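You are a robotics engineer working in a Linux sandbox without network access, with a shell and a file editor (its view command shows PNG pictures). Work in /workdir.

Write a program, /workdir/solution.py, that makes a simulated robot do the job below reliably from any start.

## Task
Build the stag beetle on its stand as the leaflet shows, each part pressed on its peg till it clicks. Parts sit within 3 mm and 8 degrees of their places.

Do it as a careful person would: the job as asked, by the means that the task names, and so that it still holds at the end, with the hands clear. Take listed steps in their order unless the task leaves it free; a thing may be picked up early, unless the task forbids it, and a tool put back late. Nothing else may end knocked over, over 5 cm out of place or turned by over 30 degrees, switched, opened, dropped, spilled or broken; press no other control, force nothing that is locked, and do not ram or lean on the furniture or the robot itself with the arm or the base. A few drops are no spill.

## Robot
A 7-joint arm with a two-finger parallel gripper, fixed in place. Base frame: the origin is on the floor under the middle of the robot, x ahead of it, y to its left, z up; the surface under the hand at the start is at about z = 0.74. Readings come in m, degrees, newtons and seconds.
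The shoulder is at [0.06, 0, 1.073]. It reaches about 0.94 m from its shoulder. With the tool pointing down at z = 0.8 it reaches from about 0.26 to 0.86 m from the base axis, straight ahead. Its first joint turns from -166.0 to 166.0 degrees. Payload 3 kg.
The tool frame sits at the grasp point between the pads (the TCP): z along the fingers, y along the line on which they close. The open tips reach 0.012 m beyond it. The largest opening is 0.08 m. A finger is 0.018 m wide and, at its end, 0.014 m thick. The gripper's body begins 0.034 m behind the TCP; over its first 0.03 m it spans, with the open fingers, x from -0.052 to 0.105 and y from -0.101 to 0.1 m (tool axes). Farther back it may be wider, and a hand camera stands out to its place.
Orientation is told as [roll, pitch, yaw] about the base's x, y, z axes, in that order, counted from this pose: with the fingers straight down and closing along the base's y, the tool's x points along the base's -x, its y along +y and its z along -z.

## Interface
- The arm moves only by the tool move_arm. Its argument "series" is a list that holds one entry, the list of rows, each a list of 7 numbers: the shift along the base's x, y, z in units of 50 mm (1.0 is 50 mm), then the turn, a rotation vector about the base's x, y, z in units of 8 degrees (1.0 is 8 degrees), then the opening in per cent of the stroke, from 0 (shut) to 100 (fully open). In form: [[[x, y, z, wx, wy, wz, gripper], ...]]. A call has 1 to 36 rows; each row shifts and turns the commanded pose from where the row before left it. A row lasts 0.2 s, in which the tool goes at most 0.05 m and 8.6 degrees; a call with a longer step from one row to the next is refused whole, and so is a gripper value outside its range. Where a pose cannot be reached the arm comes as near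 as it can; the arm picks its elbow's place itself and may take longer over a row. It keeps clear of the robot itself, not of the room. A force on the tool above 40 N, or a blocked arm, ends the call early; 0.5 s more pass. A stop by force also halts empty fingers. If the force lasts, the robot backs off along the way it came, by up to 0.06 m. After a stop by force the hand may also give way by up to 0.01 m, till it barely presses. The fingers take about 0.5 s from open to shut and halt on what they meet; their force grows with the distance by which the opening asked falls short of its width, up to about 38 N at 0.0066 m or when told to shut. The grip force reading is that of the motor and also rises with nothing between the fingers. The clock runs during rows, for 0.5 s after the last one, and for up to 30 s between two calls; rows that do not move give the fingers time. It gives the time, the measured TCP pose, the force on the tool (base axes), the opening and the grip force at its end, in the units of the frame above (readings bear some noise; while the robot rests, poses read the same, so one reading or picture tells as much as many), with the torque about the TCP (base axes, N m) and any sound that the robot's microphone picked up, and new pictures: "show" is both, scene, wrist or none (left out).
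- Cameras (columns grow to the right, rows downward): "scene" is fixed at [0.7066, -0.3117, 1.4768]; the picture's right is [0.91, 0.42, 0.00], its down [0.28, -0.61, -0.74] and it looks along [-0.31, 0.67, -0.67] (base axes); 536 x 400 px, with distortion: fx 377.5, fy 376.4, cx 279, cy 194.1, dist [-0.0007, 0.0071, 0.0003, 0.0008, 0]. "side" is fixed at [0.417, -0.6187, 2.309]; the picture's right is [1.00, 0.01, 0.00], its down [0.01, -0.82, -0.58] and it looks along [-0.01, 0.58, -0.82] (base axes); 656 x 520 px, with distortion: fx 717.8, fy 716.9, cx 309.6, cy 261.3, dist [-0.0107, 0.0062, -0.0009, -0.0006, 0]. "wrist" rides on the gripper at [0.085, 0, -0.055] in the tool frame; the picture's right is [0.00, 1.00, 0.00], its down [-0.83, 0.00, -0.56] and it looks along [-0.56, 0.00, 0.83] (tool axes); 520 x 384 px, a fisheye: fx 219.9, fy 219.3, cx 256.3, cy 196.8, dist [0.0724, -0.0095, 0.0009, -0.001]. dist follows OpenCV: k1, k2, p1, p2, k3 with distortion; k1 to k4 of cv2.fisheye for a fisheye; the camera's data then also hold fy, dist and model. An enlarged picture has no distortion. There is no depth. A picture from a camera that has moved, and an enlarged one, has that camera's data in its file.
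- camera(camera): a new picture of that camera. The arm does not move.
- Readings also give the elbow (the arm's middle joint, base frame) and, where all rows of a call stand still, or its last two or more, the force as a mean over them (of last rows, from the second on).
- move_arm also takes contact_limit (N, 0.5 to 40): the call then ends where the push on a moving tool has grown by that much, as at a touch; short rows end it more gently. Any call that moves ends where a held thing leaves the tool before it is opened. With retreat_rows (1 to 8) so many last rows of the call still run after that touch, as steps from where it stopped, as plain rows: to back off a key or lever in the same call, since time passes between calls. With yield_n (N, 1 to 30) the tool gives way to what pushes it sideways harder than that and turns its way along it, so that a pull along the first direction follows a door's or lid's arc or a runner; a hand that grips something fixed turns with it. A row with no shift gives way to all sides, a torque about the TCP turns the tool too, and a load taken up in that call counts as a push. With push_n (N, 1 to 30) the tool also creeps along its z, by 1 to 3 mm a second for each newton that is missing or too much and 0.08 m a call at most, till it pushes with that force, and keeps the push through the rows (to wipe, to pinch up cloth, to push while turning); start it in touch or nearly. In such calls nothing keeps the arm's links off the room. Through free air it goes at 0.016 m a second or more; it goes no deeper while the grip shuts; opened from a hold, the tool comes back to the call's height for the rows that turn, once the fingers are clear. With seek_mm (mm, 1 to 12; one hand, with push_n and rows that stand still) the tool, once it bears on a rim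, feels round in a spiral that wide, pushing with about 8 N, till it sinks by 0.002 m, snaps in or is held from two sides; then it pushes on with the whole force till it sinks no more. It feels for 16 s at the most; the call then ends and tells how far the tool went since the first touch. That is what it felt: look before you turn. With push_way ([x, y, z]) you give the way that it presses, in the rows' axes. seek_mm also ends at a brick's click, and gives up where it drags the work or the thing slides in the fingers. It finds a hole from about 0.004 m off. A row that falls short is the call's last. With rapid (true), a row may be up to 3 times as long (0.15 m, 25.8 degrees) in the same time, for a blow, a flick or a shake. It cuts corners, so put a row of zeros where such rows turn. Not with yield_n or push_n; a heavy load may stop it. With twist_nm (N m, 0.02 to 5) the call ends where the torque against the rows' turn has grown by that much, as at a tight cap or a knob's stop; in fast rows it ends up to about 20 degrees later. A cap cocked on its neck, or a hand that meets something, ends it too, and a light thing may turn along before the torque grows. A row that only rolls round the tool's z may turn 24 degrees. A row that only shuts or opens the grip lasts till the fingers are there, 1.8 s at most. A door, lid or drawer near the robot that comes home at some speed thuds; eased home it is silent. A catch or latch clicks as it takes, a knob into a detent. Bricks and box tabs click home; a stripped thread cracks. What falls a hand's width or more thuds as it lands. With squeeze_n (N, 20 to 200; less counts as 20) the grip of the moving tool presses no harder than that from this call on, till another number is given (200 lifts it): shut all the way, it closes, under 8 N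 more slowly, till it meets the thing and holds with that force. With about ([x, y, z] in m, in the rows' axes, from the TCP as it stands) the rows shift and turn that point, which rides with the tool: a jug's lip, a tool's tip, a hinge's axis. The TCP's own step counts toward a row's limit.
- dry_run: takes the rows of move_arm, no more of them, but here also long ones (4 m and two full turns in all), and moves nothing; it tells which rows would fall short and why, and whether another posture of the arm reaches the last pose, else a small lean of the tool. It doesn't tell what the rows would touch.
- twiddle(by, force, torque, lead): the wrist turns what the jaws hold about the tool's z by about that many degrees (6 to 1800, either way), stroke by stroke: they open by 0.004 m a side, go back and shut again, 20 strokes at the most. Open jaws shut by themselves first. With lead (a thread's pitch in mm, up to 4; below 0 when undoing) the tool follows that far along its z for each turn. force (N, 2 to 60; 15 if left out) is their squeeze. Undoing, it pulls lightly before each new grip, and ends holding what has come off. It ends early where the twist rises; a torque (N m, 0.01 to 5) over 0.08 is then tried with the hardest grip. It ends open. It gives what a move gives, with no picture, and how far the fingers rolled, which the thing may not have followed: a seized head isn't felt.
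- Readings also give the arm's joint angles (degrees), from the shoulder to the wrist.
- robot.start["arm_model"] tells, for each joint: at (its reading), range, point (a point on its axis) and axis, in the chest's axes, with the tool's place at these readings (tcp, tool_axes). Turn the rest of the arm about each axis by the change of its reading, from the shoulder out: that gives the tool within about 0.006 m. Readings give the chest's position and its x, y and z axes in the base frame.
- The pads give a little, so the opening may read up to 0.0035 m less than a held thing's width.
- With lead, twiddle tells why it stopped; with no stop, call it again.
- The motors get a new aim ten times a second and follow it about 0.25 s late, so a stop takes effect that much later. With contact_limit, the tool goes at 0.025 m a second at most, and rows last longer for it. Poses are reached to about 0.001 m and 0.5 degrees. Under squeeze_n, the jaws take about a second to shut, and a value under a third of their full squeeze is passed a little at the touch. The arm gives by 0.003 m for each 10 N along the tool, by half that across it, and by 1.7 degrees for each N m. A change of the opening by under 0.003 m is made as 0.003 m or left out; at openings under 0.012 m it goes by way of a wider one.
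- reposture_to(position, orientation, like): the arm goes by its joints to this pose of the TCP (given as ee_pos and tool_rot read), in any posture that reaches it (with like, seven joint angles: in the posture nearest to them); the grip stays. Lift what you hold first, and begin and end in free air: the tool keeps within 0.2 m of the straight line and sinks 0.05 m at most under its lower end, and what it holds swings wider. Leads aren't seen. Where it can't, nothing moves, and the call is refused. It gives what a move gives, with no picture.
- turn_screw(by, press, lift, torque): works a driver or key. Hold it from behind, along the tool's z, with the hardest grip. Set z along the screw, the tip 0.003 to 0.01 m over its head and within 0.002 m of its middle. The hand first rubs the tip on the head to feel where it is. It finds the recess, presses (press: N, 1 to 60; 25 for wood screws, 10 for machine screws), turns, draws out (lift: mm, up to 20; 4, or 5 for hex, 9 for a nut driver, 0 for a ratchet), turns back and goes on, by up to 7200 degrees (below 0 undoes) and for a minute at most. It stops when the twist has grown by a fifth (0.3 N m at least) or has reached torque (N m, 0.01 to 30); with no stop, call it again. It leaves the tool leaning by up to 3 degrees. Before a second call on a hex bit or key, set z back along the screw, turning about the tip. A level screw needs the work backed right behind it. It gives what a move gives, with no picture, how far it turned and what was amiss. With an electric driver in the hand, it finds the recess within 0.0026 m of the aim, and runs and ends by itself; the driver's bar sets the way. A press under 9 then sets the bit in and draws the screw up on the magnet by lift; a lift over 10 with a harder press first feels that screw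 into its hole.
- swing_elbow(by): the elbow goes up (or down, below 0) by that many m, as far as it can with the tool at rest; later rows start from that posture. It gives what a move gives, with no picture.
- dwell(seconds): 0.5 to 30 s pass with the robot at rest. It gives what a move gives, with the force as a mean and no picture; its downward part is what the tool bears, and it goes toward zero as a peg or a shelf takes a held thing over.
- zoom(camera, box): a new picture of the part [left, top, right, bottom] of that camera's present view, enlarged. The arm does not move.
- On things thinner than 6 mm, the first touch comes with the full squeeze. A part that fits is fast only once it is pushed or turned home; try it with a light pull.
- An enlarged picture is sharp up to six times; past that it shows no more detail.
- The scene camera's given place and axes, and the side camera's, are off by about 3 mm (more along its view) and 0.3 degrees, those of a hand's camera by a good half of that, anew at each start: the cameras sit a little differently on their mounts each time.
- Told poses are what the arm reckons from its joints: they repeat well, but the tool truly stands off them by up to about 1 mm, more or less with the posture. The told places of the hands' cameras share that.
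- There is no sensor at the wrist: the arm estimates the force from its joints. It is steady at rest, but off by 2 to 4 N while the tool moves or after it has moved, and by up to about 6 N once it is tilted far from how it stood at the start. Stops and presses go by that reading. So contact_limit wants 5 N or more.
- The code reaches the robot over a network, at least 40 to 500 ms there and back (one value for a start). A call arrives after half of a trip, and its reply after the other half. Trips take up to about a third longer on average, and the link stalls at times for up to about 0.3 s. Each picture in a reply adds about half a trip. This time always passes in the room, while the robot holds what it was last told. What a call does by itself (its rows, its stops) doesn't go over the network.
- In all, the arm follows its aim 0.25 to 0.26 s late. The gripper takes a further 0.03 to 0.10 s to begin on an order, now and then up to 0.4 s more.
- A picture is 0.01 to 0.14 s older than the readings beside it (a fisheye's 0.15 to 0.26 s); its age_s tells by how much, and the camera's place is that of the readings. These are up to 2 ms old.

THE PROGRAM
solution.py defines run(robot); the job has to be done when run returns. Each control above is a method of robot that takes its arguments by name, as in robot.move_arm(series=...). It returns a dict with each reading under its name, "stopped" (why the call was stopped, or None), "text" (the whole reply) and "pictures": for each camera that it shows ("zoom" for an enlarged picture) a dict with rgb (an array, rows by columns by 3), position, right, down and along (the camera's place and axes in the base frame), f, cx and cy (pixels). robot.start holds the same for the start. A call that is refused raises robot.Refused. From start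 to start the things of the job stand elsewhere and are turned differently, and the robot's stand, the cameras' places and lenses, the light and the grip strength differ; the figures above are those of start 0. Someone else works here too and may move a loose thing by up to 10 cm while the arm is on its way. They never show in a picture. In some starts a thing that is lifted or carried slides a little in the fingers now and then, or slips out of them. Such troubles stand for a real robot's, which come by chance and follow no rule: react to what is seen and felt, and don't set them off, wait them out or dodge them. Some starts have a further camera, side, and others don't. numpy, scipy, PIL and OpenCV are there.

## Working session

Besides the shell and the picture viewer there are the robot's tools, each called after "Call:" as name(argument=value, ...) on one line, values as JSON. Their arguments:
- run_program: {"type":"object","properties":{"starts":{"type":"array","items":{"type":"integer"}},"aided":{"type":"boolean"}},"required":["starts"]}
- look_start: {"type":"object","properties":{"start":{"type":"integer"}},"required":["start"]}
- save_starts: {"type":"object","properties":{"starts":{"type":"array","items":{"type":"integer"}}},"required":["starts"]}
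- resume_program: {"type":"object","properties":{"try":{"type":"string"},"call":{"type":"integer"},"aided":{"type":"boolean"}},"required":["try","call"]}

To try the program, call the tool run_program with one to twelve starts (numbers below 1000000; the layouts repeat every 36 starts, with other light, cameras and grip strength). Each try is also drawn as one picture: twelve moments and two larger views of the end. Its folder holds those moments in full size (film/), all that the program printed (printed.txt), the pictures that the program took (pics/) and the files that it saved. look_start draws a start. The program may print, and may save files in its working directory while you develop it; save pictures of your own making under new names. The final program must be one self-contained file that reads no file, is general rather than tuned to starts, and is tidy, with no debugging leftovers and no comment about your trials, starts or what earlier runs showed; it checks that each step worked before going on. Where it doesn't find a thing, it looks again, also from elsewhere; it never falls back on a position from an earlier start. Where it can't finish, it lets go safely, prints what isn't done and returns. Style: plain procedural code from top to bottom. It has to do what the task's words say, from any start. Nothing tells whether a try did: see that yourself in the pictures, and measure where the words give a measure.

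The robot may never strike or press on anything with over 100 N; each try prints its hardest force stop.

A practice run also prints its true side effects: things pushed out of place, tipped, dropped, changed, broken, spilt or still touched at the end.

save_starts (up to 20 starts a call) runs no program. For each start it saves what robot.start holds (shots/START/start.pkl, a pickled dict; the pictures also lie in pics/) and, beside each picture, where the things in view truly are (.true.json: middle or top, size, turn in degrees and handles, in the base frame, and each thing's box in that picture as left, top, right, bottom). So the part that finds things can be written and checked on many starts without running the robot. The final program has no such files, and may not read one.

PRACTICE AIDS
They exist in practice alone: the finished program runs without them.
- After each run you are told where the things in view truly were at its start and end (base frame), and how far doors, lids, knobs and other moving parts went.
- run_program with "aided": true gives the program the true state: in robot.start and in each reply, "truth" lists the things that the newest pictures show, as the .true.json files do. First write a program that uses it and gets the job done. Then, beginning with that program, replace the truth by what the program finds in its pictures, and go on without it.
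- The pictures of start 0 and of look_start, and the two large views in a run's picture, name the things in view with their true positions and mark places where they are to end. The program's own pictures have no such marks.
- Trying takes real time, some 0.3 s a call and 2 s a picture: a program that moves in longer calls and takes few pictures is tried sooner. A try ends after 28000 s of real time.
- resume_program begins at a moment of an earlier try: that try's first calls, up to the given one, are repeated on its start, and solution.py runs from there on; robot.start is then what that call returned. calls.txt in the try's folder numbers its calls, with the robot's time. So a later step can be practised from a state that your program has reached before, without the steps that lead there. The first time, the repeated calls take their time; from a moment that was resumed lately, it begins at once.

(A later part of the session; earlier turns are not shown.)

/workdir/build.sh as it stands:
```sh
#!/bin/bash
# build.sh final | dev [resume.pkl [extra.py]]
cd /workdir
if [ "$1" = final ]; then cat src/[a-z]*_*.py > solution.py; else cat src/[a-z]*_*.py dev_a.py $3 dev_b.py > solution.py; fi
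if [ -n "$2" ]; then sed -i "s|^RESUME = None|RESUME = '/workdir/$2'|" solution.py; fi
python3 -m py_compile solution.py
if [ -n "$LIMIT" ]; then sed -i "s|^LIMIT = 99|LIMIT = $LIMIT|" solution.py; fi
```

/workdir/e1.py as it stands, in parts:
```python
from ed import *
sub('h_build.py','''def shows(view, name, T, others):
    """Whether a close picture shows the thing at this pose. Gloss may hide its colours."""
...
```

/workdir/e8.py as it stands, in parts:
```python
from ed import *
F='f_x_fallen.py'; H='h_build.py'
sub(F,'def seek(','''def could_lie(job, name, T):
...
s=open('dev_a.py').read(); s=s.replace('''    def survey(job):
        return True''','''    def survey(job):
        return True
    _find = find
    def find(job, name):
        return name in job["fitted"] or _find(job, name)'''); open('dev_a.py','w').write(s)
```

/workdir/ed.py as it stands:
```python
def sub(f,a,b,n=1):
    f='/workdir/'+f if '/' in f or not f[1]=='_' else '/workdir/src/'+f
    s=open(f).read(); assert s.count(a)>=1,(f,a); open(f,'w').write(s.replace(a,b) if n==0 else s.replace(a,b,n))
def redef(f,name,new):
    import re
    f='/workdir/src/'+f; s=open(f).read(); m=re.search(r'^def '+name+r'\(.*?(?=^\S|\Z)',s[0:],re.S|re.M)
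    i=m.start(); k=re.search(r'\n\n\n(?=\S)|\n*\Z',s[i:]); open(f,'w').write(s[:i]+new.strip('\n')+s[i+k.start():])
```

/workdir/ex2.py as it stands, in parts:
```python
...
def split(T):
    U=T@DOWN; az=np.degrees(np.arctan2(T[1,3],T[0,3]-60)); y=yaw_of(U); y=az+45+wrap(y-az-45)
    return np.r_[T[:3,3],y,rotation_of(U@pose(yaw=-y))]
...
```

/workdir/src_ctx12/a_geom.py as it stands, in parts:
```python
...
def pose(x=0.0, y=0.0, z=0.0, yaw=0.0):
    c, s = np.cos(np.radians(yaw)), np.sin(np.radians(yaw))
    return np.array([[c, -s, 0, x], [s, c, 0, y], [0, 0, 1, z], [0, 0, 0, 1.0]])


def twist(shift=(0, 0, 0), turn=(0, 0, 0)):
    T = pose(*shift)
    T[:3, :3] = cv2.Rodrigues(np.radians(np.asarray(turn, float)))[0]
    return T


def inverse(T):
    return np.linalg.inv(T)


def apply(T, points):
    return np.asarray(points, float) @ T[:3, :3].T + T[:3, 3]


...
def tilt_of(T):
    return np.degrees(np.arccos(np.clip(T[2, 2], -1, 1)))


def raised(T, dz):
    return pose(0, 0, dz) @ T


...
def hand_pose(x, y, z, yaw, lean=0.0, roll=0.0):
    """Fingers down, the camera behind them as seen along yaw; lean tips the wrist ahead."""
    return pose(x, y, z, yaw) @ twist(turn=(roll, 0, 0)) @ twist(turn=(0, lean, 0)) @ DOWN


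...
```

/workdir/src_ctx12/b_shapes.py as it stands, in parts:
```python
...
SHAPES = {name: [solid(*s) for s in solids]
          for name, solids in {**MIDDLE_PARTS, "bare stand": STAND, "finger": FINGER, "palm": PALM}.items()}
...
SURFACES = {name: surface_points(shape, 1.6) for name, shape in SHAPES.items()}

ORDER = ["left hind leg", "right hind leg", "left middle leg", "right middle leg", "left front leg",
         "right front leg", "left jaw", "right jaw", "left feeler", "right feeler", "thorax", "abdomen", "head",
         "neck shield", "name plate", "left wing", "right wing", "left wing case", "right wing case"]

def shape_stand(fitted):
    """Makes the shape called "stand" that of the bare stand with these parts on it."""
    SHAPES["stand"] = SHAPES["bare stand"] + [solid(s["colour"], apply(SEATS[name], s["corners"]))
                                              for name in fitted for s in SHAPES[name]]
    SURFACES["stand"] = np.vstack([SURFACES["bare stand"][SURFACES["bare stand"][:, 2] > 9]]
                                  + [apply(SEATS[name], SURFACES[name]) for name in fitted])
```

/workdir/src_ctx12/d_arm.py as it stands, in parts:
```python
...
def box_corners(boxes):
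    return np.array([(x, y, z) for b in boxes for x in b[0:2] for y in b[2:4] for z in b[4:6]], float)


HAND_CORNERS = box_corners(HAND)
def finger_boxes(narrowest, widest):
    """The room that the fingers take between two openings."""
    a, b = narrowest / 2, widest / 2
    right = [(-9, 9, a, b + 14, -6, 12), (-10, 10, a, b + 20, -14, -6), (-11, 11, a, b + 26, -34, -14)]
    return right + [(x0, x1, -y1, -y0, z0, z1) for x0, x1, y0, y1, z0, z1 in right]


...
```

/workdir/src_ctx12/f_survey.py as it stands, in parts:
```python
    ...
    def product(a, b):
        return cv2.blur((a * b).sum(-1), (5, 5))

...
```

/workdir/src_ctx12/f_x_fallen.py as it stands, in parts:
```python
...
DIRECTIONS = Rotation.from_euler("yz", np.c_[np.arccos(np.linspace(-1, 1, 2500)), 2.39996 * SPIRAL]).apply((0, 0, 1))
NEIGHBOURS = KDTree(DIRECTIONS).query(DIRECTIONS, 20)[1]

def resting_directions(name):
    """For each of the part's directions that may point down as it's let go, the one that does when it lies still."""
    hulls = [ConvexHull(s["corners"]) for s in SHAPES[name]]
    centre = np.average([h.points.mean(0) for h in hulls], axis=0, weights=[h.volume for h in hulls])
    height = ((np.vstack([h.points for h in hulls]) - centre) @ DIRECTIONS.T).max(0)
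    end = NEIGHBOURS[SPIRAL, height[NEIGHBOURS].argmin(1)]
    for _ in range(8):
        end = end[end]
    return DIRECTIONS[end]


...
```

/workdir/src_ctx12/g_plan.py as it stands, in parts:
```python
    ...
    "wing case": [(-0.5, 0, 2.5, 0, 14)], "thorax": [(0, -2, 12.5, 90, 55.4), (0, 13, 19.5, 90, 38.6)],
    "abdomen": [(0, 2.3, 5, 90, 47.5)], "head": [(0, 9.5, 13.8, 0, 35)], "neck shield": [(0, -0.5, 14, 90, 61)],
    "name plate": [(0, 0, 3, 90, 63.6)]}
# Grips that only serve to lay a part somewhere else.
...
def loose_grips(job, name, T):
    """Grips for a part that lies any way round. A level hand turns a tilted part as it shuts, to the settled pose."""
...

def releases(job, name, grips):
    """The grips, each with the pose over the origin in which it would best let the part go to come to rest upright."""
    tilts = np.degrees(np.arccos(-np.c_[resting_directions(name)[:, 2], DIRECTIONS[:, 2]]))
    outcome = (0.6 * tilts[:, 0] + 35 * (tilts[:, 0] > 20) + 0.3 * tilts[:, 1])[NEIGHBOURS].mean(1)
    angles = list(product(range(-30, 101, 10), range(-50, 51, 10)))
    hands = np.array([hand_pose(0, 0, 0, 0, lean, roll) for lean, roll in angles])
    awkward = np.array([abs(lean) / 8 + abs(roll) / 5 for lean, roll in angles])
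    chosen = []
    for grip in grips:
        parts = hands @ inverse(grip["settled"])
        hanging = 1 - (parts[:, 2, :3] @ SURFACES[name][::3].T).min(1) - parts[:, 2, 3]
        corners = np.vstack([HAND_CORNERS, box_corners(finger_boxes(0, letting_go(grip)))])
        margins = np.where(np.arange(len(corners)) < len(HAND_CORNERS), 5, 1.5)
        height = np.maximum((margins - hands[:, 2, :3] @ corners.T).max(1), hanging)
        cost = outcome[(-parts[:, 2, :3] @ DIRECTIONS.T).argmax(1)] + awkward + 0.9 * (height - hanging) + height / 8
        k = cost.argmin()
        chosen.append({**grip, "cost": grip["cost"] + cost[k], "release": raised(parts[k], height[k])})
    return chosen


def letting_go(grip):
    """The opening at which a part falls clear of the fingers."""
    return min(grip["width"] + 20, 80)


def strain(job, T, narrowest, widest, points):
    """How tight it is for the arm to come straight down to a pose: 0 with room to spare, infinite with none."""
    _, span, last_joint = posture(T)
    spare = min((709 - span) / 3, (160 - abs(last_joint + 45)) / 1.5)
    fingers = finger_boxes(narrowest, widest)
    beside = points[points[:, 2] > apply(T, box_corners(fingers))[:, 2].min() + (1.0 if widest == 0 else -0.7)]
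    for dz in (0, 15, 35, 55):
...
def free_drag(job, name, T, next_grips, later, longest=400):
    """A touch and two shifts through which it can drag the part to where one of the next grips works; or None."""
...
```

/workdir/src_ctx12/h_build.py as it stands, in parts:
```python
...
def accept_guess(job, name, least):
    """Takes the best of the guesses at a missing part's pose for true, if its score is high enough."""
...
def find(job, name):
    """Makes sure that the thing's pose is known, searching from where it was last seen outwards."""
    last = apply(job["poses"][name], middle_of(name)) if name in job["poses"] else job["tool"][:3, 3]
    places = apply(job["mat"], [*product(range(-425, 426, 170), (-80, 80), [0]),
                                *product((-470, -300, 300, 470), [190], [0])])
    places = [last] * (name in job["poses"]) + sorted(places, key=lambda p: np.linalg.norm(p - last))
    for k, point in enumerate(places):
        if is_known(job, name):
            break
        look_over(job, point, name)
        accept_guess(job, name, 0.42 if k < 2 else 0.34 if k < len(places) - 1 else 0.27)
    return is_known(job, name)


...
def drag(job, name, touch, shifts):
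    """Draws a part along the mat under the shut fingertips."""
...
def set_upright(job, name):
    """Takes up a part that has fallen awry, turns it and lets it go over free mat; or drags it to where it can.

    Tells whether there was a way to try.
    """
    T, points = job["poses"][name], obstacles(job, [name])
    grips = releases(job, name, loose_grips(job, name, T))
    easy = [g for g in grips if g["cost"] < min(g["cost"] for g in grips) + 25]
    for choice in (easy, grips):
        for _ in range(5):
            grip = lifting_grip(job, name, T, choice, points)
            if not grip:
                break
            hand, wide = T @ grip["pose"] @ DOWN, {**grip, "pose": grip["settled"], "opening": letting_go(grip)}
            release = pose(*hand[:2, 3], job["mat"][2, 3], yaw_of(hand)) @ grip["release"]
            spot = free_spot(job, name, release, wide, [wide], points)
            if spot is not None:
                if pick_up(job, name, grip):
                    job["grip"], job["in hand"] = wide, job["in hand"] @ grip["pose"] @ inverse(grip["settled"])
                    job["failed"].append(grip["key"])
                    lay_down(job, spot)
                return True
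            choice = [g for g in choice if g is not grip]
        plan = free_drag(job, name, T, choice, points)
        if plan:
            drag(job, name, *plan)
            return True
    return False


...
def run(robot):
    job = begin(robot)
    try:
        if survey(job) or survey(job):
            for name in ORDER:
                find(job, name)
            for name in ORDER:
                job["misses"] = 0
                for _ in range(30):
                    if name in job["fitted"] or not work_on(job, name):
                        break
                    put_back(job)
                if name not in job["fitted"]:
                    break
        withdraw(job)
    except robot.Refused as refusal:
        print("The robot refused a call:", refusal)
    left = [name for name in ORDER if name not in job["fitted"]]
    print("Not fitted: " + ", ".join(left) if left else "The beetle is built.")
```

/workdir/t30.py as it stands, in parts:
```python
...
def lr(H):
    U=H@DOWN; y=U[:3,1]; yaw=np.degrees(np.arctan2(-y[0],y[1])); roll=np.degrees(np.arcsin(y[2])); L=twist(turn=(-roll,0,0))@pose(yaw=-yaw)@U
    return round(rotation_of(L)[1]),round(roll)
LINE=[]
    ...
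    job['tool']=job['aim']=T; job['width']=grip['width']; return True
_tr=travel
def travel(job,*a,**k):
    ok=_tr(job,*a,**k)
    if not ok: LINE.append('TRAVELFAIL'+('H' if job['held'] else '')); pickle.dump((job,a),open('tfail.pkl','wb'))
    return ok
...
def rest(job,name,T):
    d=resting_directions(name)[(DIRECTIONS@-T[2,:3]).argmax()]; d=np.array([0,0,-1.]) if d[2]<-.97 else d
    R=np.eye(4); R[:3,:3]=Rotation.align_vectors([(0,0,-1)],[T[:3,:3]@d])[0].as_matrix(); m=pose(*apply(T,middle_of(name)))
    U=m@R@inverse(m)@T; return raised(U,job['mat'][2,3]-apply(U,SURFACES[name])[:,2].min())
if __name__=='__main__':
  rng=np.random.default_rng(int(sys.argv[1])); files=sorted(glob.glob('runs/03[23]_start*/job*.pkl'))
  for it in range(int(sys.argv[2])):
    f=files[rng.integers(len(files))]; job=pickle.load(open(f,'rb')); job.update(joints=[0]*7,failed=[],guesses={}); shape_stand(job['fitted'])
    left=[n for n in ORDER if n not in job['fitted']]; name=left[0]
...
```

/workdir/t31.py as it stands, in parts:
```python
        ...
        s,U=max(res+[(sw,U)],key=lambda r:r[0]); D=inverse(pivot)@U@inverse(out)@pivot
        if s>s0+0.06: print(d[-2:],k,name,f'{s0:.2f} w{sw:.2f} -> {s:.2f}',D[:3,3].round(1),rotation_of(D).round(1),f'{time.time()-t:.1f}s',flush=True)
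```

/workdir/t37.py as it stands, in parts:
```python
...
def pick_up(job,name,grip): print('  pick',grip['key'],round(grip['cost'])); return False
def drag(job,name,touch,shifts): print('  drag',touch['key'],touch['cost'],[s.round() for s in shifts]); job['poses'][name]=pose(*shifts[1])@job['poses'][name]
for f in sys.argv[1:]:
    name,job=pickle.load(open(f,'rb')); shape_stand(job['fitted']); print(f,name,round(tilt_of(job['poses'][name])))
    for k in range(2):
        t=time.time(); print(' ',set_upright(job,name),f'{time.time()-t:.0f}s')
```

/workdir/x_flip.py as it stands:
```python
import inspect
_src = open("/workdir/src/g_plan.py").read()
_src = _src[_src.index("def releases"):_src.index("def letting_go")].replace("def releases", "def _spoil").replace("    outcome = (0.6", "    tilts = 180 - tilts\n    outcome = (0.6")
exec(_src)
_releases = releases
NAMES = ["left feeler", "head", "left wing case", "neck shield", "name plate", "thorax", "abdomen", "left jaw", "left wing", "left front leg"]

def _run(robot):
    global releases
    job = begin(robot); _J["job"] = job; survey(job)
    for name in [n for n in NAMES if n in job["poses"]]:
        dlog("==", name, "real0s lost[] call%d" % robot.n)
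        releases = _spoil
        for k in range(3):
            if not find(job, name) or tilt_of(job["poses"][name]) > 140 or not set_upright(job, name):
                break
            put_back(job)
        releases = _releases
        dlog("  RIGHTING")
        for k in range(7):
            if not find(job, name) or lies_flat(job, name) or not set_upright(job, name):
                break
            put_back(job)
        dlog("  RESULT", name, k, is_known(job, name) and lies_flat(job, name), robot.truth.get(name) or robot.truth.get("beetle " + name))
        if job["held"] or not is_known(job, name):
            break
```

```bash
cd /workdir && cat > /tmp/e.py <<'EOF'
exec(open('/workdir/ed.py').read())
sub('f_x_fallen.py','''def resting_directions(name):
    """For each of the part's directions that may point down as it's let go, the one that does when it lies still."""
    hulls = [ConvexHull(s["corners"]) for s in SHAPES[name]]
    centre = np.average([h.points.mean(0) for h in hulls], axis=0, weights=[h.volume for h in hulls])
    height = ((np.vstack([h.points for h in hulls]) - centre) @ DIRECTIONS.T).max(0)
''','''def corners_about_centre(name):
    """A part's corners as seen from its centre of mass."""
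    hulls = [ConvexHull(s["corners"]) for s in SHAPES[name]]
    centre = np.average([h.points.mean(0) for h in hulls], axis=0, weights=[h.volume for h in hulls])
    return np.vstack([h.points for h in hulls]) - centre


def resting_directions(name):
    """For each of the part's directions that may point down as it's let go, the one that does when it lies still."""
    height = (corners_about_centre(name) @ DIRECTIONS.T).max(0)
''')
redef('g_plan.py','releases','''
def releases(job, name, grips):
    """The grips, each with the pose over the origin in which it would best let the part go to come to rest upright.

    The part should topple straight onto its underside. The more tries have failed, the farther it may fall for that.
    """
    tilts = np.degrees(np.arccos(-np.c_[resting_directions(name)[:, 2], DIRECTIONS[:, 2]]))
    body = corners_about_centre(name)
    feet = body[(body @ DIRECTIONS.T).argmax(0)]
    heights = (feet * DIRECTIONS).sum(1)
    ways = [v - (v * DIRECTIONS).sum(1, keepdims=True) * DIRECTIONS for v in (feet, np.array([0, 0, 1]))]
    askew = np.degrees(np.arctan2(np.linalg.norm(np.cross(*ways), axis=1), (ways[0] * ways[1]).sum(1)))
    outcome = (0.6 * tilts[:, 0] + 35 * (tilts[:, 0] > 20) + 0.3 * tilts[:, 1])[NEIGHBOURS].mean(1)
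    outcome += np.minimum(askew, 45) * (heights - heights.min()) / 50
    caution = 0.9 / (1 + sum(key[0] == name for key in job["failed"]) / 2)
    angles = list(product(range(-30, 101, 10), range(-50, 51, 5)))
    hands = np.array([hand_pose(0, 0, 0, 0, lean, roll) for lean, roll in angles])
    awkward = np.array([abs(lean) / 8 + abs(roll) / 5 for lean, roll in angles])
    chosen = []
    for grip in grips:
        parts = hands @ inverse(grip["settled"])
        hanging = 1 - (parts[:, 2, :3] @ SURFACES[name][::3].T).min(1) - parts[:, 2, 3]
        corners = np.vstack([HAND_CORNERS, box_corners(finger_boxes(0, letting_go(grip)))])
        margins = np.where(np.arange(len(corners)) < len(HAND_CORNERS), 5, 1.5)
        height = np.maximum((margins - hands[:, 2, :3] @ corners.T).max(1), hanging)
        cost = outcome[(-parts[:, 2, :3] @ DIRECTIONS.T).argmax(1)] + awkward + height / 8
        cost += caution * (height - hanging)
        k = cost.argmin()
        chosen.append({**grip, "cost": grip["cost"] + cost[k], "release": raised(parts[k], height[k])})
    return chosen
''')
sub('h_build.py','''            choice = [g for g in choice if g is not grip]
        plan = free_drag(job, name, T, choice, points)
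        if plan:
            drag(job, name, *plan)
            return True
    return False
''','''            choice = [g for g in choice if g is not grip]
    plan = free_drag(job, name, T, easy, points) or free_drag(job, name, T, grips, points)
    if plan:
        drag(job, name, *plan)
    return bool(plan)
''')
sub('h_build.py','''        accept_guess(job, name, 0.42 if k < 2 else 0.34 if k < len(places) - 1 else 0.27)
''','''        if k >= 2 and sum(other == name for other, _ in job["refuted"]) < 8:
            accept_guess(job, name, 0.34 if k < len(places) - 1 else 0.27)
''')
sub('h_build.py','range(30)','range(40)')
EOF
python3 /tmp/e.py && cat > t61.py <<'EOF'
# release choices for overturned parts on an empty mat
exec(open('t30.py').read().split("if __name__")[0])
job=pickle.load(open('runs/048_start110/job707.pkl','rb')); shape_stand(job['fitted'])
for name in sys.argv[1:] or ['right jaw','right feeler','right front leg','right middle leg','right hind leg','right wing','right wing case','head','thorax','abdomen','neck shield','name plate']:
    T=rest(job,name,job['mat']@pose(0,-50,30)@twist(turn=(0,178,0))); print(name,round(tilt_of(T)))
    L=loose_grips(job,name,T)
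    for n in (0,2,6):
        job['failed']=[(name,)]*n; t=time.time(); G=releases(job,name,L); best={}; s=''
        for g in sorted(G,key=lambda g:g['cost']):
            if g['key'] not in best and len(best)<3:
                best[g['key']]=1; Rl=g['release']; B=apply(Rl,SURFACES[name])
                s+=f" | {g['key'][1:]} c{g['cost']:.0f} {lr(T@g['pose'])}>{lr(Rl@g['pose'])} t{tilt_of(Rl):.0f} d{B[:,2].min():.0f}".replace(', ',',')
        print('  ',n,f'{time.time()-t:.1f}s',s)
EOF
python3 t61.py
```

```text
right jaw 171
   0 0.0s  | (0,-1,0) c61 (-30,8)>(90,10) t56 d3 | (2,1,0) c88 (-23,-9)>(90,5) t67 d29 | (2,-1,0) c120 (-30,9)>(90,10) t61 d26
   2 0.0s  | (0,-1,0) c60 (-30,8)>(90,10) t56 d3 | (2,1,0) c75 (-23,-9)>(90,5) t67 d29 | (0,1,0) c97 (-30,-8)>(90,-20) t66 d62
   6 0.0s  | (0,-1,0) c59 (-30,8)>(90,10) t56 d3 | (2,1,0) c69 (-23,-9)>(90,5) t67 d29 | (0,1,0) c83 (-30,-8)>(90,-20) t66 d62
right feeler 173
   0 0.0s  | (0,-1,0) c90 (-23,4)>(90,0) t61 d27 | (4,1,0) c92 (-30,5)>(80,-20) t76 d7 | (3,-1,0) c103 (-30,2)>(80,20) t65 d26
   2 0.0s  | (0,-1,0) c77 (-23,4)>(90,0) t61 d27 | (4,1,0) c87 (-30,5)>(90,0) t65 d22 | (3,-1,0) c89 (-30,2)>(80,30) t67 d39
   6 0.0s  | (0,-1,0) c71 (-30,4)>(90,-5) t54 d38 | (3,-1,0) c80 (-30,2)>(80,30) t67 d39 | (4,1,0) c82 (-30,5)>(90,0) t65 d22
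right front leg 174
   0 0.0s  | (2,-1,0) c71 (-15,2)>(90,-10) t70 d13 | (3,-1,0) c73 (-30,2)>(80,-20) t66 d11 | (0,-1,0) c78 (-30,6)>(90,45) t69 d4
   2 0.0s  | (2,-1,0) c65 (-15,2)>(90,-10) t70 d13 | (3,-1,0) c68 (-30,2)>(80,-20) t66 d11 | (0,-1,0) c77 (-30,6)>(90,45) t69 d4
   6 0.0s  | (2,-1,0) c62 (-15,2)>(90,-10) t70 d13 | (3,-1,0) c66 (-30,2)>(90,-15) t56 d24 | (2,1,0) c74 (-30,-2)>(90,-25) t68 d17
right middle leg 175
   0 0.0s  | (0,-1,0) c65 (-15,0)>(100,-30) t65 d1 | (2,1,0) c78 (-23,4)>(90,15) t65 d18 | (2,-1,0) c79 (-30,-4)>(90,25) t66 d14
   2 0.0s  | (0,-1,0) c65 (-15,0)>(100,-30) t65 d1 | (2,1,0) c71 (-23,4)>(90,15) t65 d18 | (2,-1,0) c73 (-30,-4)>(90,25) t66 d14
   6 0.0s  | (0,-1,0) c64 (-23,0)>(100,-30) t58 d6 | (0,1,0) c67 (-30,0)>(90,0) t65 d50 | (2,1,0) c67 (-23,4)>(90,15) t65 d18
right hind leg 177
   0 0.0s  | (5,1,0) c68 (-23,0)>(90,15) t65 d6 | (3,1,0) c72 (-30,-3)>(90,-30) t63 d1 | (4,1,0) c72 (-30,-3)>(90,-30) t63 d1
   2 0.0s  | (5,1,0) c66 (-23,0)>(90,15) t65 d6 | (3,1,0) c72 (-30,-3)>(90,-30) t63 d1 | (4,1,0) c72 (-30,-3)>(90,-30) t63 d1
   6 0.0s  | (5,1,0) c65 (-23,0)>(90,15) t65 d6 | (3,-1,0) c70 (-30,3)>(90,-10) t62 d31 | (4,-1,0) c70 (-23,3)>(90,-15) t70 d24
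right wing 174
   0 0.0s  | (5,1,0) c62 (-23,-4)>(80,0) t72 d1 | (5,-1,0) c65 (-23,4)>(90,-5) t72 d1 | (0,-1,0) c65 (-15,-5)>(100,-10) t62 d1
   2 0.0s  | (5,1,0) c62 (-23,-4)>(80,0) t72 d1 | (5,-1,0) c65 (-23,4)>(90,-5) t72 d1 | (0,-1,0) c65 (-15,-5)>(100,-10) t62 d1
   6 0.0s  | (5,1,0) c62 (-23,-4)>(90,0) t62 d14 | (5,-1,0) c65 (-23,4)>(90,-5) t72 d1 | (0,-1,0) c65 (-15,-5)>(100,-10) t62 d1
right wing case 180
   0 0.0s  | (4,1,0) c50 (-30,0)>(90,0) t60 d1 | (3,1,0) c51 (-30,0)>(90,0) t60 d1 | (4,-1,0) c59 (-23,0)>(90,-5) t67 d14
   2 0.0s  | (4,1,0) c50 (-30,0)>(90,0) t60 d1 | (3,1,0) c51 (-30,0)>(90,0) t60 d1 | (3,-1,0) c54 (-23,0)>(90,5) t67 d14
   6 0.0s  | (4,1,0) c50 (-30,0)>(90,0) t60 d1 | (3,-1,0) c51 (-23,0)>(90,5) t67 d14 | (4,-1,0) c51 (-23,0)>(90,-5) t67 d14
head 180
   0 0.1s  | (2,1,0) c63 (-30,0)>(80,5) t70 d17 | (2,-1,0) c64 (-30,0)>(80,-5) t70 d17 | (0,1,0) c68 (-30,0)>(80,5) t70 d21
   2 0.1s  | (2,1,0) c56 (-30,0)>(80,5) t70 d17 | (2,-1,0) c56 (-30,0)>(80,-5) t70 d17 | (0,1,0) c58 (-23,0)>(90,10) t67 d26
   6 0.1s  | (2,-1,0) c52 (-30,0)>(90,-5) t60 d28 | (2,1,0) c52 (-30,0)>(80,5) t70 d17 | (0,1,0) c53 (-23,0)>(90,10) t67 d26
thorax 156
   0 0.1s  | (4,1,0) c64 (-30,0)>(80,20) t49 d25 | (0,1,0) c77 (-30,24)>(70,0) t80 d14 | (1,1,0) c80 (-30,0)>(80,20) t49 d37
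   2 0.1s  | (4,1,0) c53 (-30,0)>(80,20) t49 d25 | (1,1,0) c64 (-30,0)>(80,20) t49 d37 | (0,1,0) c72 (-30,24)>(70,0) t80 d14
   6 0.1s  | (4,1,0) c48 (-30,0)>(90,15) t38 d34 | (1,1,0) c56 (-30,0)>(80,20) t49 d37 | (0,1,0) c67 (-30,24)>(90,-10) t61 d38
abdomen 180
   0 0.1s  | (4,-1,0) c67 (-23,0)>(90,0) t67 d28 | (4,1,0) c68 (-30,0)>(80,0) t70 d25 | (7,1,0) c70 (-30,0)>(80,0) t70 d23
   2 0.1s  | (4,-1,0) c55 (-23,0)>(90,0) t67 d28 | (4,1,0) c57 (-30,0)>(80,0) t70 d25 | (7,1,0) c60 (-30,0)>(80,0) t70 d23
   6 0.1s  | (4,-1,0) c49 (-23,0)>(90,0) t67 d28 | (4,1,0) c52 (-23,0)>(90,0) t67 d28 | (3,1,0) c53 (-23,0)>(90,10) t67 d37
neck shield 180
   0 0.1s  | (3,1,0) c63 (-30,0)>(80,5) t70 d20 | (3,-1,0) c67 (-30,0)>(90,0) t60 d29 | (0,1,0) c76 (-30,0)>(80,5) t70 d29
   2 0.1s  | (3,1,0) c55 (-30,0)>(80,5) t70 d20 | (3,-1,0) c55 (-30,0)>(90,0) t60 d29 | (0,1,0) c63 (-30,0)>(80,5) t70 d29
   6 0.1s  | (3,-1,0) c48 (-30,0)>(90,0) t60 d29 | (3,1,0) c50 (-30,0)>(80,5) t70 d20 | (0,-1,0) c55 (-30,0)>(90,0) t60 d40
name plate 180
   0 0.1s  | (5,-1,0) c66 (-30,0)>(90,-10) t61 d12 | (7,1,0) c68 (-30,0)>(90,15) t61 d13 | (0,-1,0) c76 (-30,0)>(90,-10) t61 d29
   2 0.1s  | (5,-1,0) c60 (-30,0)>(90,15) t61 d13 | (7,1,0) c62 (-30,0)>(90,15) t61 d13 | (0,-1,0) c62 (-30,0)>(90,15) t61 d29
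   6 0.1s  | (0,-1,0) c56 (-30,0)>(90,15) t61 d29 | (5,-1,0) c57 (-30,0)>(90,15) t61 d13 | (0,1,0) c57 (-30,0)>(90,15) t61 d29
```

```bash
cd /workdir && python3 - <<'EOF'
s=open('x_flip.py').read()
s=s.replace('''.replace("    outcome = (0.6",''','''.replace("np.array([0, 0, 1])", "np.array([0, 0, -1])").replace("    outcome = (0.6",''')
s=s.replace('NAMES = [','NAMES = ["left jaw", "left feeler", "right jaw", "left front leg", "right feeler"]\n_OLD = [')
s=s.replace('        releases = _releases\n','        releases = _releases; job["failed"] = []\n').replace('range(7)','range(5)')
open('x_flip.py','w').write(s)
EOF
./build.sh dev "" x_flip.py
```

```text
(no output)
```

Call:
run_program(starts=[115], aided=true)

```text
start 115: the program ran to its end; ended at 638 s after 220 calls; force stops 0; side effects: none; picture: runs/049_start115/film.png
truly, at the start (base frame, m): beetle stand middle [0.507, 0.122, 0.762], turned -91.0 degrees; beetle abdomen middle [0.469, -0.246, 0.751], turned -75.0 degrees; beetle thorax middle [0.374, 0.509, 0.759], turned 143.0 degrees; neck shield middle [0.622, -0.198, 0.754], turned 113.0 degrees; beetle head middle [0.476, 0.513, 0.752], turned 27.0 degrees; name plate middle [0.387, -0.27, 0.747], turned 114.0 degrees; left front leg middle [0.518, 0.253, 0.746], turned -82.0 degrees; left middle leg middle [0.429, 0.379, 0.746], turned -80.0 degrees; left hind leg middle [0.39, 0.275, 0.746], turned -120.0 degrees; left jaw middle [0.719, 0.408, 0.746], turned -104.0 degrees; left feeler middle [0.556, 0.406, 0.746], turned -78.0 degrees; left wing middle [0.621, 0.281, 0.745], turned -93.0 degrees; left wing case middle [0.632, 0.444, 0.748], turned 87.0 degrees; right front leg middle [0.527, 0.0, 0.746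], turned -90.0 degrees; right middle leg middle [0.42, -0.133, 0.746], turned -77.0 degrees; right hind leg middle [0.39, -0.025, 0.746], turned -51.0 degrees
truly, at the end (base frame, m): beetle stand middle [0.507, 0.122, 0.762], turned -91.0 degrees; beetle abdomen middle [0.469, -0.246, 0.751], turned -75.0 degrees; beetle thorax middle [0.374, 0.509, 0.759], turned 143.0 degrees; neck shield middle [0.622, -0.198, 0.754], turned 113.0 degrees; beetle head middle [0.476, 0.513, 0.752], turned 27.0 degrees; name plate middle [0.387, -0.27, 0.747], turned 114.0 degrees; left front leg middle [0.582, 0.337, 0.746], turned -61.0 degrees; left middle leg middle [0.38, 0.391, 0.746], turned -86.0 degrees; left hind leg middle [0.39, 0.275, 0.746], turned -120.0 degrees; left jaw middle [0.475, 0.424, 0.746], turned -70.0 degrees; left feeler middle [0.545, 0.274, 0.748], turned 124.0 degrees; left wing middle [0.621, 0.281, 0.745], turned -93.0 degrees; left wing case middle [0.632, 0.444, 0.748], turned 87.0 degrees; right front leg middle [0.527, 0.0, 0.746], turned -90.0 degrees; right middle leg middle [0.42, -0.133, 0.746], turned -77.0 degrees; right hind leg middle [0.39, -0.025, 0.746], turned -51.0 degrees
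```

```bash
cd /workdir; grep -E "^==|tumble|seek|RESULT|RIGHTING|FAILED|NO WAY|take_hold|drag:|STOP|Error|end real" runs/049_start115/trace.txt | cut -c1-150
```

```text
== left jaw real0s lost[] call30
  take_hold: left jaw (0.0, -2.5, 270.0) lean32 cost219 at[-284.0, 220.0, 6.0]
#34  close_in<take_hold r4 c8 t90 p[680.6,409.6,778.2] F[3.0,-0.0,-2.0] w22.7
#36  take_hold<pick_up r6 c8 t93 p[681.7,409.5,762.5] F[3.0,-0.0,-0.0] w22.7
#37  take_hold<pick_up r1 t94 p[681.7,409.5,762.5] F[3.0,-0.0,-0.0] w13.0
  tumble w14 from(32,0) to(-30,-45) tilt71
  seek left jaw 0.80 at[495.0,425.0,746.0] tilt0 truth(495,424,746,-70,0)
  drag: left jaw (1.0, 1.0, -1.0) lean0 cost4 at[-301.0, -4.0, 6.0]
  drag: left jaw (2.0, 0.0, -1.0) lean-0 cost10 at[-302.0, -12.0, 6.0]
  RIGHTING
  RESULT left jaw 0 True (475, 424, 746, -70, 0)
== left feeler real0s lost[] call68
  drag: left feeler (0.0, 0.0, -1.0) lean0 cost0 at[-283.0, 57.0, 6.0]
  take_hold: left feeler (-17.3, 6.9, 158.2) lean0 cost102 at[-283.0, 47.0, 6.0]
#79  close_in<take_hold r4 c8 t235 p[537.2,409.7,769.0] F[1.0,0.0,1.0] w14.0
#81  take_hold<pick_up r6 c8 t238 p[537.6,409.7,753.3] F[1.0,-1.0,1.0] w14.0
#82  take_hold<pick_up r1 t239 p[537.7,409.7,753.5] F[1.0,-1.0,1.0] w4.7 [left feeler (546,406,746,-78,0)]
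  tumble w5 from(0,0) to(100,30) tilt99
  seek left feeler 0.66 at[511.0,252.0,748.0] tilt89 truth(511,251,748,108,90)
  seek left middle leg 0.91 at[380.0,392.0,746.0] tilt0 truth(380,391,746,-86,0)
  NO WAY TO SET UPRIGHT left feeler
  RIGHTING
  NO WAY TO SET UPRIGHT left feeler
  RESULT left feeler 0 False (511, 251, 748, 108, 90)
== right jaw real0s lost[] call97
  take_hold: right jaw (0.0, -2.5, 90.0) lean-16 cost60 at[226.0, 22.0, 6.0]
#100  close_in<take_hold r4 c8 t313 p[485.5,-100.4,777.6] F[2.0,1.0,1.0] w23.0
#102  take_hold<pick_up r6 c8 t316 p[484.8,-101.1,760.8] F[2.0,0.0,0.0] w23.0
#103  take_hold<pick_up r1 t317 p[484.8,-101.0,760.8] F[2.0,1.0,0.0] w13.0
  tumble w14 from(-16,0) to(90,-10) tilt106
  TRAVEL FAILED
  take_hold: right jaw (0.0, -2.5, 90.0) lean-16 cost60 at[227.0, 23.0, 6.0]
#113  close_in<take_hold r4 c8 t340 p[486.1,-99.9,777.8] F[0.0,-0.0,-0.0] w23.0
#115  take_hold<pick_up r6 c8 t343 p[485.7,-100.9,760.9] F[1.0,0.0,1.0] w23.0
#116  take_hold<pick_up r1 t344 p[485.7,-101.0,761.0] F[1.0,-0.0,1.0] w13.0
  tumble w14 from(-16,0) to(90,-10) tilt106
  TRAVEL FAILED
  take_hold: right jaw (0.0, -2.5, 90.0) lean-16 cost60 at[227.0, 24.0, 6.0]
#126  close_in<take_hold r4 c8 t369 p[486.2,-98.9,777.7] F[1.0,0.0,1.0] w23.0
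#128  take_hold<pick_up r6 c8 t372 p[485.5,-99.6,761.9] F[2.0,-1.0,1.0] w23.0
#129  take_hold<pick_up r1 t373 p[485.5,-99.6,762.1] F[2.0,-1.0,1.0] w13.0
  tumble w14 from(-16,0) to(90,-10) tilt106
  TRAVEL FAILED
  RIGHTING
  RESULT right jaw 0 True None
== left front leg real0s lost[] call136
  take_hold: left front leg (2.0, 0.0, 180.0) lean-8 cost94 at[-129.0, 20.0, 7.0]
#139  close_in<take_hold r4 c8 t399 p[490.6,213.0,775.9] F[1.0,-0.0,0.0] w23.0
#141  take_hold<pick_up r6 c8 t402 p[491.3,212.6,760.3] F[3.0,-1.0,-0.0] w23.0
#142  take_hold<pick_up r1 t403 p[491.4,212.5,760.4] F[3.0,-1.0,-0.0] w13.0
  tumble w14 from(-8,0) to(90,50) tilt95
  TRAVEL FAILED
  TRAVEL FAILED
  seek left front leg 0.99 at[591.0,338.0,746.0] tilt0 truth(591,337,746,-60,0)
  seek left feeler 0.75 at[545.0,275.0,748.0] tilt89 truth(545,274,748,124,90)
  take_hold: left front leg (-45.0, 28.5, 115.0) lean0 cost99 at[-214.0, 92.0, 6.0]
#159  close_in<take_hold r4 c8 t475 p[581.7,346.0,768.9] F[2.0,0.0,-0.0] w16.2
#161  take_hold<pick_up r6 c8 t478 p[581.8,346.0,753.9] F[2.0,1.0,1.0] w16.2
#162  take_hold<pick_up r1 t479 p[581.8,345.9,754.0] F[2.0,1.0,1.0] w6.1
  tumble w7 from(0,0) to(100,-15) tilt100
  TRAVEL FAILED
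  drag: left front leg (0.0, 0.0, -1.0) lean0 cost0 at[-214.0, 92.0, 7.0]
  RIGHTING
  RESULT left front leg 0 True (582, 337, 746, -61, 0)
== right feeler real0s lost[] call177
  drag: right feeler (0.0, 0.0, -1.0) lean0 cost0 at[339.0, 47.0, 6.0]
  take_hold: right feeler (17.3, 6.9, 21.8) lean-8 cost96 at[339.0, 39.0, 5.0]
#188  close_in<take_hold r4 c8 t568 p[546.4,-221.2,770.5] F[3.0,-0.0,1.0] w14.0
#190  take_hold<pick_up r6 c8 t570 p[546.7,-221.2,754.8] F[2.0,-1.0,2.0] w14.0
#191  take_hold<pick_up r1 t572 p[546.6,-221.3,754.9] F[2.0,-1.0,2.0] w4.7
  tumble w5 from(-8,0) to(90,-25) tilt97
  TRAVEL FAILED
  take_hold: right feeler (0.3, 0.0, 0.0) lean-8 cost99 at[339.0, 40.0, 6.0]
#201  close_in<take_hold r4 c8 t595 p[534.3,-234.1,776.5] F[1.0,-1.0,1.0] w24.5
#203  take_hold<pick_up r6 c8 t598 p[534.2,-233.7,760.1] F[2.0,0.0,0.0] w24.5
#204  take_hold<pick_up r1 t599 p[534.2,-233.7,760.1] F[2.0,0.0,0.0] w13.0
  tumble w14 from(-8,0) to(90,-25) tilt97
  RIGHTING
  seek right feeler 1.01 at[454.0,322.0,746.0] tilt0 truthNone
  RESULT right feeler 0 True None
end real546s
```

```bash
cd /workdir && sed -i "s/failed=\[\],guesses={})/failed=[],guesses={},refuted=[])/" t30.py && (timeout 500 python3 t30.py 1 30 > o1.txt 2>&1 & timeout 500 python3 t30.py 2 30 > o2.txt 2>&1; wait; cat o1.txt o2.txt | cut -c1-220); grep -n "" runs/049_start115/trace.txt | sed -n '/#103 /,/#113 /p' | cut -c1-170
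```

```text
1 ok  left wing case [-286, 57] 3s 180 w38(-23,0)>(90,0)t67d132 TRAVELFAIL =0
2 ok  right wing case [320, 103] 6s 180 w38(-23,0)>(90,0)t67d205 TRAVELFAIL =0
3 ok  right feeler [400, 191] 15s 173 w14(-23,4)>(90,0)t61d235 TRAVELFAILH w14(-23,4)>(-23,4)t173d0 =173 w5(-23,2)>(90,25)t63d262 =0
4 ok  name plate [396, 33] 3s 127 w64(-15,0)>(80,0)t32d110 =0
5 ok  neck shield [300, 170] 7s 115 w60(0,10)>(90,0)t25d183 =0
10 ok  left hind leg [-149, -100] 2s 177 w11(-15,3)>(100,30)t67d165 =0
11 ok  right front leg [160, 10] 3s 174 w6(-30,-2)>(90,-25)t68d300 =0
13 ok  left wing case [-310, 133] 3s 180 w39(-23,0)>(90,0)t67d126 TRAVELFAIL =0
16 ok  thorax [-378, -90] 3s 124 w48(44,-2)>(-30,5)t51d79 =0
17 ok  thorax [-457, -93] 5s 69 w55(-30,-1)>(40,0)t1d71 =0
20 ok  head [-384, 22] 2s 97 w24(-30,-7)>(50,25)t65d98 =0
22 ok  right middle leg [235, -98] 1s 108 w11(-15,-18)>(10,35)t55d46 =0
25 ok  left jaw [-379, 63] 2s 173 w11(-23,7)>(90,-5)t68d177 =0
26 ok  right feeler [314, 31] 2s 173 w14(-23,4)>(90,0)t61d170 =0
27 ok  left feeler [-292, 2] 1s 92 w11(0,-2)>(0,30)t60d41 =0
Traceback (most recent call last):
  File "/workdir/t30.py", line 41, in <module>
    if not set_upright(job,name): LINE.append('NOWAY'); pickle.dump((job,name),open(f'noway{sys.argv[1]}_{it}.pkl','wb')); break
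           ~~~~~~~~~~~^^^^^^^^^^
  File "/workdir/src/h_build.py", line 265, in set_upright
    drag(job, name, *plan)
    ~~~~^^^^^^^^^^^^^^^^^^
  File "/workdir/src/h_build.py", line 206, in drag
    if close_in(job, name, touch):
       ~~~~~~~~^^^^^^^^^^^^^^^^^^
  File "/workdir/src/h_build.py", line 108, in close_in
    views.append(photograph(job, near(apply(T, SURFACES[name]), target[:3, 3], 70)))
                 ~~~~~~~~~~^^^^^^^^^^^^^^^^^^^^^^^^^^^^^^^^^^^^^^^^^^^^^^^^^^^^^^^^
  File "/workdir/src/d_arm.py", line 256, in photograph
    reply = job["robot"].zoom(camera="wrist", box=[int(v) for v in box])
            ^^^^^^^^^^^^^^^^^
AttributeError: 'NoneType' object has no attribute 'zoom'
3 ok  left jaw [-217, 33] 2s 99 w14(-30,1)>(40,-5)t29d68 =0
4 ok  abdomen [200, 70] 7s 180 w46(-23,0)>(90,0)t67d371 =0
8 ok  right hind leg [160, -112] 3s 177 w11(-23,-3)>(90,-30)t69d109 =0
11 ok  head [-385, -7] 3s 180 w33(-30,0)>(80,-5)t70d149 =0
12 ok  thorax [-457, -93] 5s 156 w55(-23,0)>(90,15)t45d53 =0
13 ok  right wing [145, 40] 9s 174 w14(-23,5)>(90,-15)t71d351 =0
Traceback (most recent call last):
  File "/workdir/t30.py", line 41, in <module>
    if not set_upright(job,name): LINE.append('NOWAY'); pickle.dump((job,name),open(f'noway{sys.argv[1]}_{it}.pkl','wb')); break
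           ~~~~~~~~~~~^^^^^^^^^^
  File "/workdir/src/h_build.py", line 265, in set_upright
    drag(job, name, *plan)
    ~~~~^^^^^^^^^^^^^^^^^^
  File "/workdir/src/h_build.py", line 206, in drag
    if close_in(job, name, touch):
       ~~~~~~~~^^^^^^^^^^^^^^^^^^
  File "/workdir/src/h_build.py", line 108, in close_in
    views.append(photograph(job, near(apply(T, SURFACES[name]), target[:3, 3], 70)))
                 ~~~~~~~~~~^^^^^^^^^^^^^^^^^^^^^^^^^^^^^^^^^^^^^^^^^^^^^^^^^^^^^^^^
  File "/workdir/src/d_arm.py", line 256, in photograph
    reply = job["robot"].zoom(camera="wrist", box=[int(v) for v in box])
            ^^^^^^^^^^^^^^^^^
AttributeError: 'NoneType' object has no attribute 'zoom'
144:#103  take_hold<pick_up r1 t317 p[484.8,-101.0,760.8] F[2.0,1.0,0.0] w13.0
145:#104  pick_up<set_upright r2 t319 p[484.7,-101.1,772.4] F[0.0,-0.0,-2.0] w13.0
146:  tumble w14 from(-16,0) to(90,-10) tilt106
147:  TRAVEL FAILED
148:#105  rise<put_back r4 t325 p[484.8,-100.9,797.4] F[1.0,-1.0,-0.0] w13.0
149:#106  travel<lay_down r7 t328 p[485.3,-101.0,779.5] F[2.0,0.0,-0.0] w13.0 q[-30,23,5,151,-41,-11,7]
150:#107  lay_down<put_back r1 c6 t329 p[484.6,-101.5,767.0] F[2.0,-0.0,1.0] w13.0
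151:#108  lay_down<put_back r4 c6 t331 p[485.1,-100.1,761.0] F[2.0,-1.0,1.0] w13.0
152:#109  rise<lay_down r1 t332 p[485.0,-100.2,761.0] F[2.0,-1.0,1.0] w33.8
153:#110  rise<lay_down r5 t334 p[484.8,-100.2,811.2] F[2.0,0.0,-0.0] w33.8
154:  take_hold: right jaw (0.0, -2.5, 90.0) lean-16 cost60 at[227.0, 23.0, 6.0]
155:#111  travel<close_in r6 t337 p[484.3,-100.6,815.5] F[1.0,-0.0,-1.0] w23.0 q[-47,17,20,153,-48,-3,12]
156:#112 zoom photograph<close_in
157:    fit18 right jaw [0.49,0.53,-0.0] [0.0,-0.0,-0.4] share 0.80
158:#113  close_in<take_hold r4 c8 t340 p[486.1,-99.9,777.8] F[0.0,-0.0,-0.0] w23.0
```

```bash
cd /workdir && python3 - <<'EOF'
s=open('t30.py').read()
s=s.replace("_tr=travel\n","def drag(job,name,touch,shifts):\n    LINE.append('drag'); job['poses'][name]=pose(*shifts[-1])@job['poses'][name]; job['failed'].append(touch['key'])\n_tr=travel\n")
s=s.replace("pickle.dump((job,a),open('tfail.pkl','wb'))","pickle.dump((job,a),open(f\"/tmp/tfail{'H' if job['held'] else ''}_{sys.argv[1]}_{it}.pkl\",'wb'))")
open('t30.py','w').write(s)
EOF
(timeout 560 python3 t30.py 1 110 > o1.txt 2>&1 & timeout 560 python3 t30.py 2 110 > o2.txt 2>&1; wait; cat o1.txt o2.txt | wc -l; cat o1.txt o2.txt | grep -E "FAIL|BAD|NO|drag" | cut -c1-220); ls /tmp/tfail*
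```

```text
126
1 ok  left wing case [-286, 57] 3s 180 w38(-23,0)>(90,0)t67d132 TRAVELFAIL =0
2 ok  right wing case [320, 103] 5s 180 w38(-23,0)>(90,0)t67d205 TRAVELFAIL =0
3 ok  right feeler [400, 191] 13s 173 w14(-23,4)>(90,0)t61d235 TRAVELFAILH w14(-23,4)>(-23,4)t173d0 =173 w5(-23,2)>(90,25)t63d262 =0
13 ok  left wing case [-310, 133] 3s 180 w39(-23,0)>(90,0)t67d126 TRAVELFAIL =0
28 ok  right front leg [131, 20] 19s 64 drag =64 w6(-23,46)>(30,0)t1d39 =0
45 ok  right wing [141, 56] 3s 174 w45(-23,-4)>(80,0)t72d97 TRAVELFAIL =0
60 ok  right wing [141, 56] 3s 174 w45(-23,-4)>(80,0)t72d92 TRAVELFAIL =0
62 ok  left wing [-276, 109] 3s 175 w45(-15,3)>(90,0)t71d103 TRAVELFAIL =0
63 ok  right wing case [305, 119] 6s 180 w38(-23,0)>(90,0)t67d143 TRAVELFAIL =0
71 ok  right front leg [180, 10] 8s 174 w6(-15,2)>(90,-10)t70d127 TRAVELFAILH w6(-15,2)>(-15,2)t174d0 =174 w6(-15,2)>(90,-20)t71d109 TRAVELFAIL =0
72 ok  right wing [145, 40] 4s 174 w45(-23,4)>(90,-5)t72d47 TRAVELFAIL =0
86 ok  left wing case [-405, 174] 3s 180 w38(-23,0)>(90,0)t67d241 TRAVELFAIL =0
90 ok  left wing [-218, 55] 4s 175 w45(-23,3)>(80,0)t73d67 TRAVELFAIL =0
96 ok  right front leg [139, 26] 18s 174 w6(-15,2)>(90,-10)t70d103 TRAVELFAILH w6(-15,2)>(-15,2)t174d0 =174 w6(-15,2)>(90,-20)t71d374 =0
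97 ok  right wing [141, 56] 4s 174 w45(-23,-4)>(80,0)t72d97 TRAVELFAIL =0
105 ok  right wing case [305, 119] 5s 180 w38(-23,0)>(90,0)t67d201 TRAVELFAIL =0
108 ok  right wing case [402, 147] 3s 180 w38(-23,0)>(90,0)t67d203 TRAVELFAIL =0
16 ok  left front leg [-127, 103] 31s 171 drag =171 w6(-23,-7)>(80,10)t72d186 TRAVELFAIL =0
23 ok  right hind leg [148, -104] 3s 177 w6(-23,0)>(90,15)t65d47 TRAVELFAIL =0
29 ok  left front leg [-168, 7] 5s 171 w6(-15,-6)>(90,15)t70d352 TRAVELFAIL =0
31 ok  left wing case [-308, 183] 7s 180 w14(0,0)>(0,0)t180d118 =180 w38(-23,0)>(90,0)t67d80 TRAVELFAIL =0
32 ok  right wing case [320, 103] 4s 180 w38(-23,0)>(90,0)t67d176 TRAVELFAIL =0
34 ok  right wing [141, 61] 7s 174 w45(-23,4)>(90,-5)t72d91 TRAVELFAIL =0
46 ok  right wing case [320, 103] 5s 180 w38(-15,0)>(90,0)t75d194 TRAVELFAIL =0
47 ok  right front leg [146, 15] 17s 64 drag =64 w6(-23,46)>(30,0)t1d26 =0
49 ok  right feeler [400, 191] 18s 173 w14(-23,4)>(90,0)t61d245 TRAVELFAILH w14(-23,4)>(-23,4)t173d0 =173 w5(-23,2)>(90,25)t63d240 =0
54 ok  right front leg [175, 52] 4s 174 w6(-15,2)>(90,-10)t70d344 TRAVELFAIL =0
57 ok  left front leg [-140, 38] 2s 171 w6(-23,-7)>(80,10)t72d55 TRAVELFAIL =0
79 ok  right feeler [78, 130] 13s 59 drag =59 w10(30,-46)>(-10,0)t2d112 =0
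90 ok  right front leg [129, 16] 3s 174 w6(-23,-2)>(90,-5)t72d334 TRAVELFAIL =0
95 ok  right jaw [264, 168] 11s 94 drag =94 w11(15,-4)>(90,20)t70d187 =0
98 ok  left front leg [-200, -50] 1s 171 w6(-23,-7)>(80,10)t72d23 TRAVELFAIL =0
104 BAD left hind leg [-150, -110] 120s 177 drag =177 drag =177 w6(-15,-1)>(100,-35)t72d187 TRAVELFAILH w6(-15,-1)>(-15,-1)t177d0 =177 drag =177 w11(-15,-3)>(100,15)t67d197 TRAVELFAILH w11(-15,-3)>(-15,-3)t177d0 =177 w11
109 ok  right wing [200, -70] 3s 174 w45(-23,-4)>(80,0)t72d94 TRAVELFAIL =0
/tmp/tfailH_1_3.pkl
/tmp/tfailH_1_71.pkl
/tmp/tfailH_1_96.pkl
/tmp/tfailH_2_104.pkl
/tmp/tfailH_2_49.pkl
/tmp/tfail_1_1.pkl
/tmp/tfail_1_105.pkl
/tmp/tfail_1_108.pkl
/tmp/tfail_1_13.pkl
/tmp/tfail_1_2.pkl
/tmp/tfail_1_45.pkl
/tmp/tfail_1_60.pkl
/tmp/tfail_1_62.pkl
/tmp/tfail_1_63.pkl
/tmp/tfail_1_71.pkl
/tmp/tfail_1_72.pkl
/tmp/tfail_1_86.pkl
/tmp/tfail_1_90.pkl
/tmp/tfail_1_97.pkl
/tmp/tfail_2_109.pkl
/tmp/tfail_2_16.pkl
/tmp/tfail_2_23.pkl
/tmp/tfail_2_29.pkl
/tmp/tfail_2_31.pkl
/tmp/tfail_2_32.pkl
/tmp/tfail_2_34.pkl
/tmp/tfail_2_46.pkl
/tmp/tfail_2_54.pkl
/tmp/tfail_2_57.pkl
/tmp/tfail_2_90.pkl
/tmp/tfail_2_98.pkl
```

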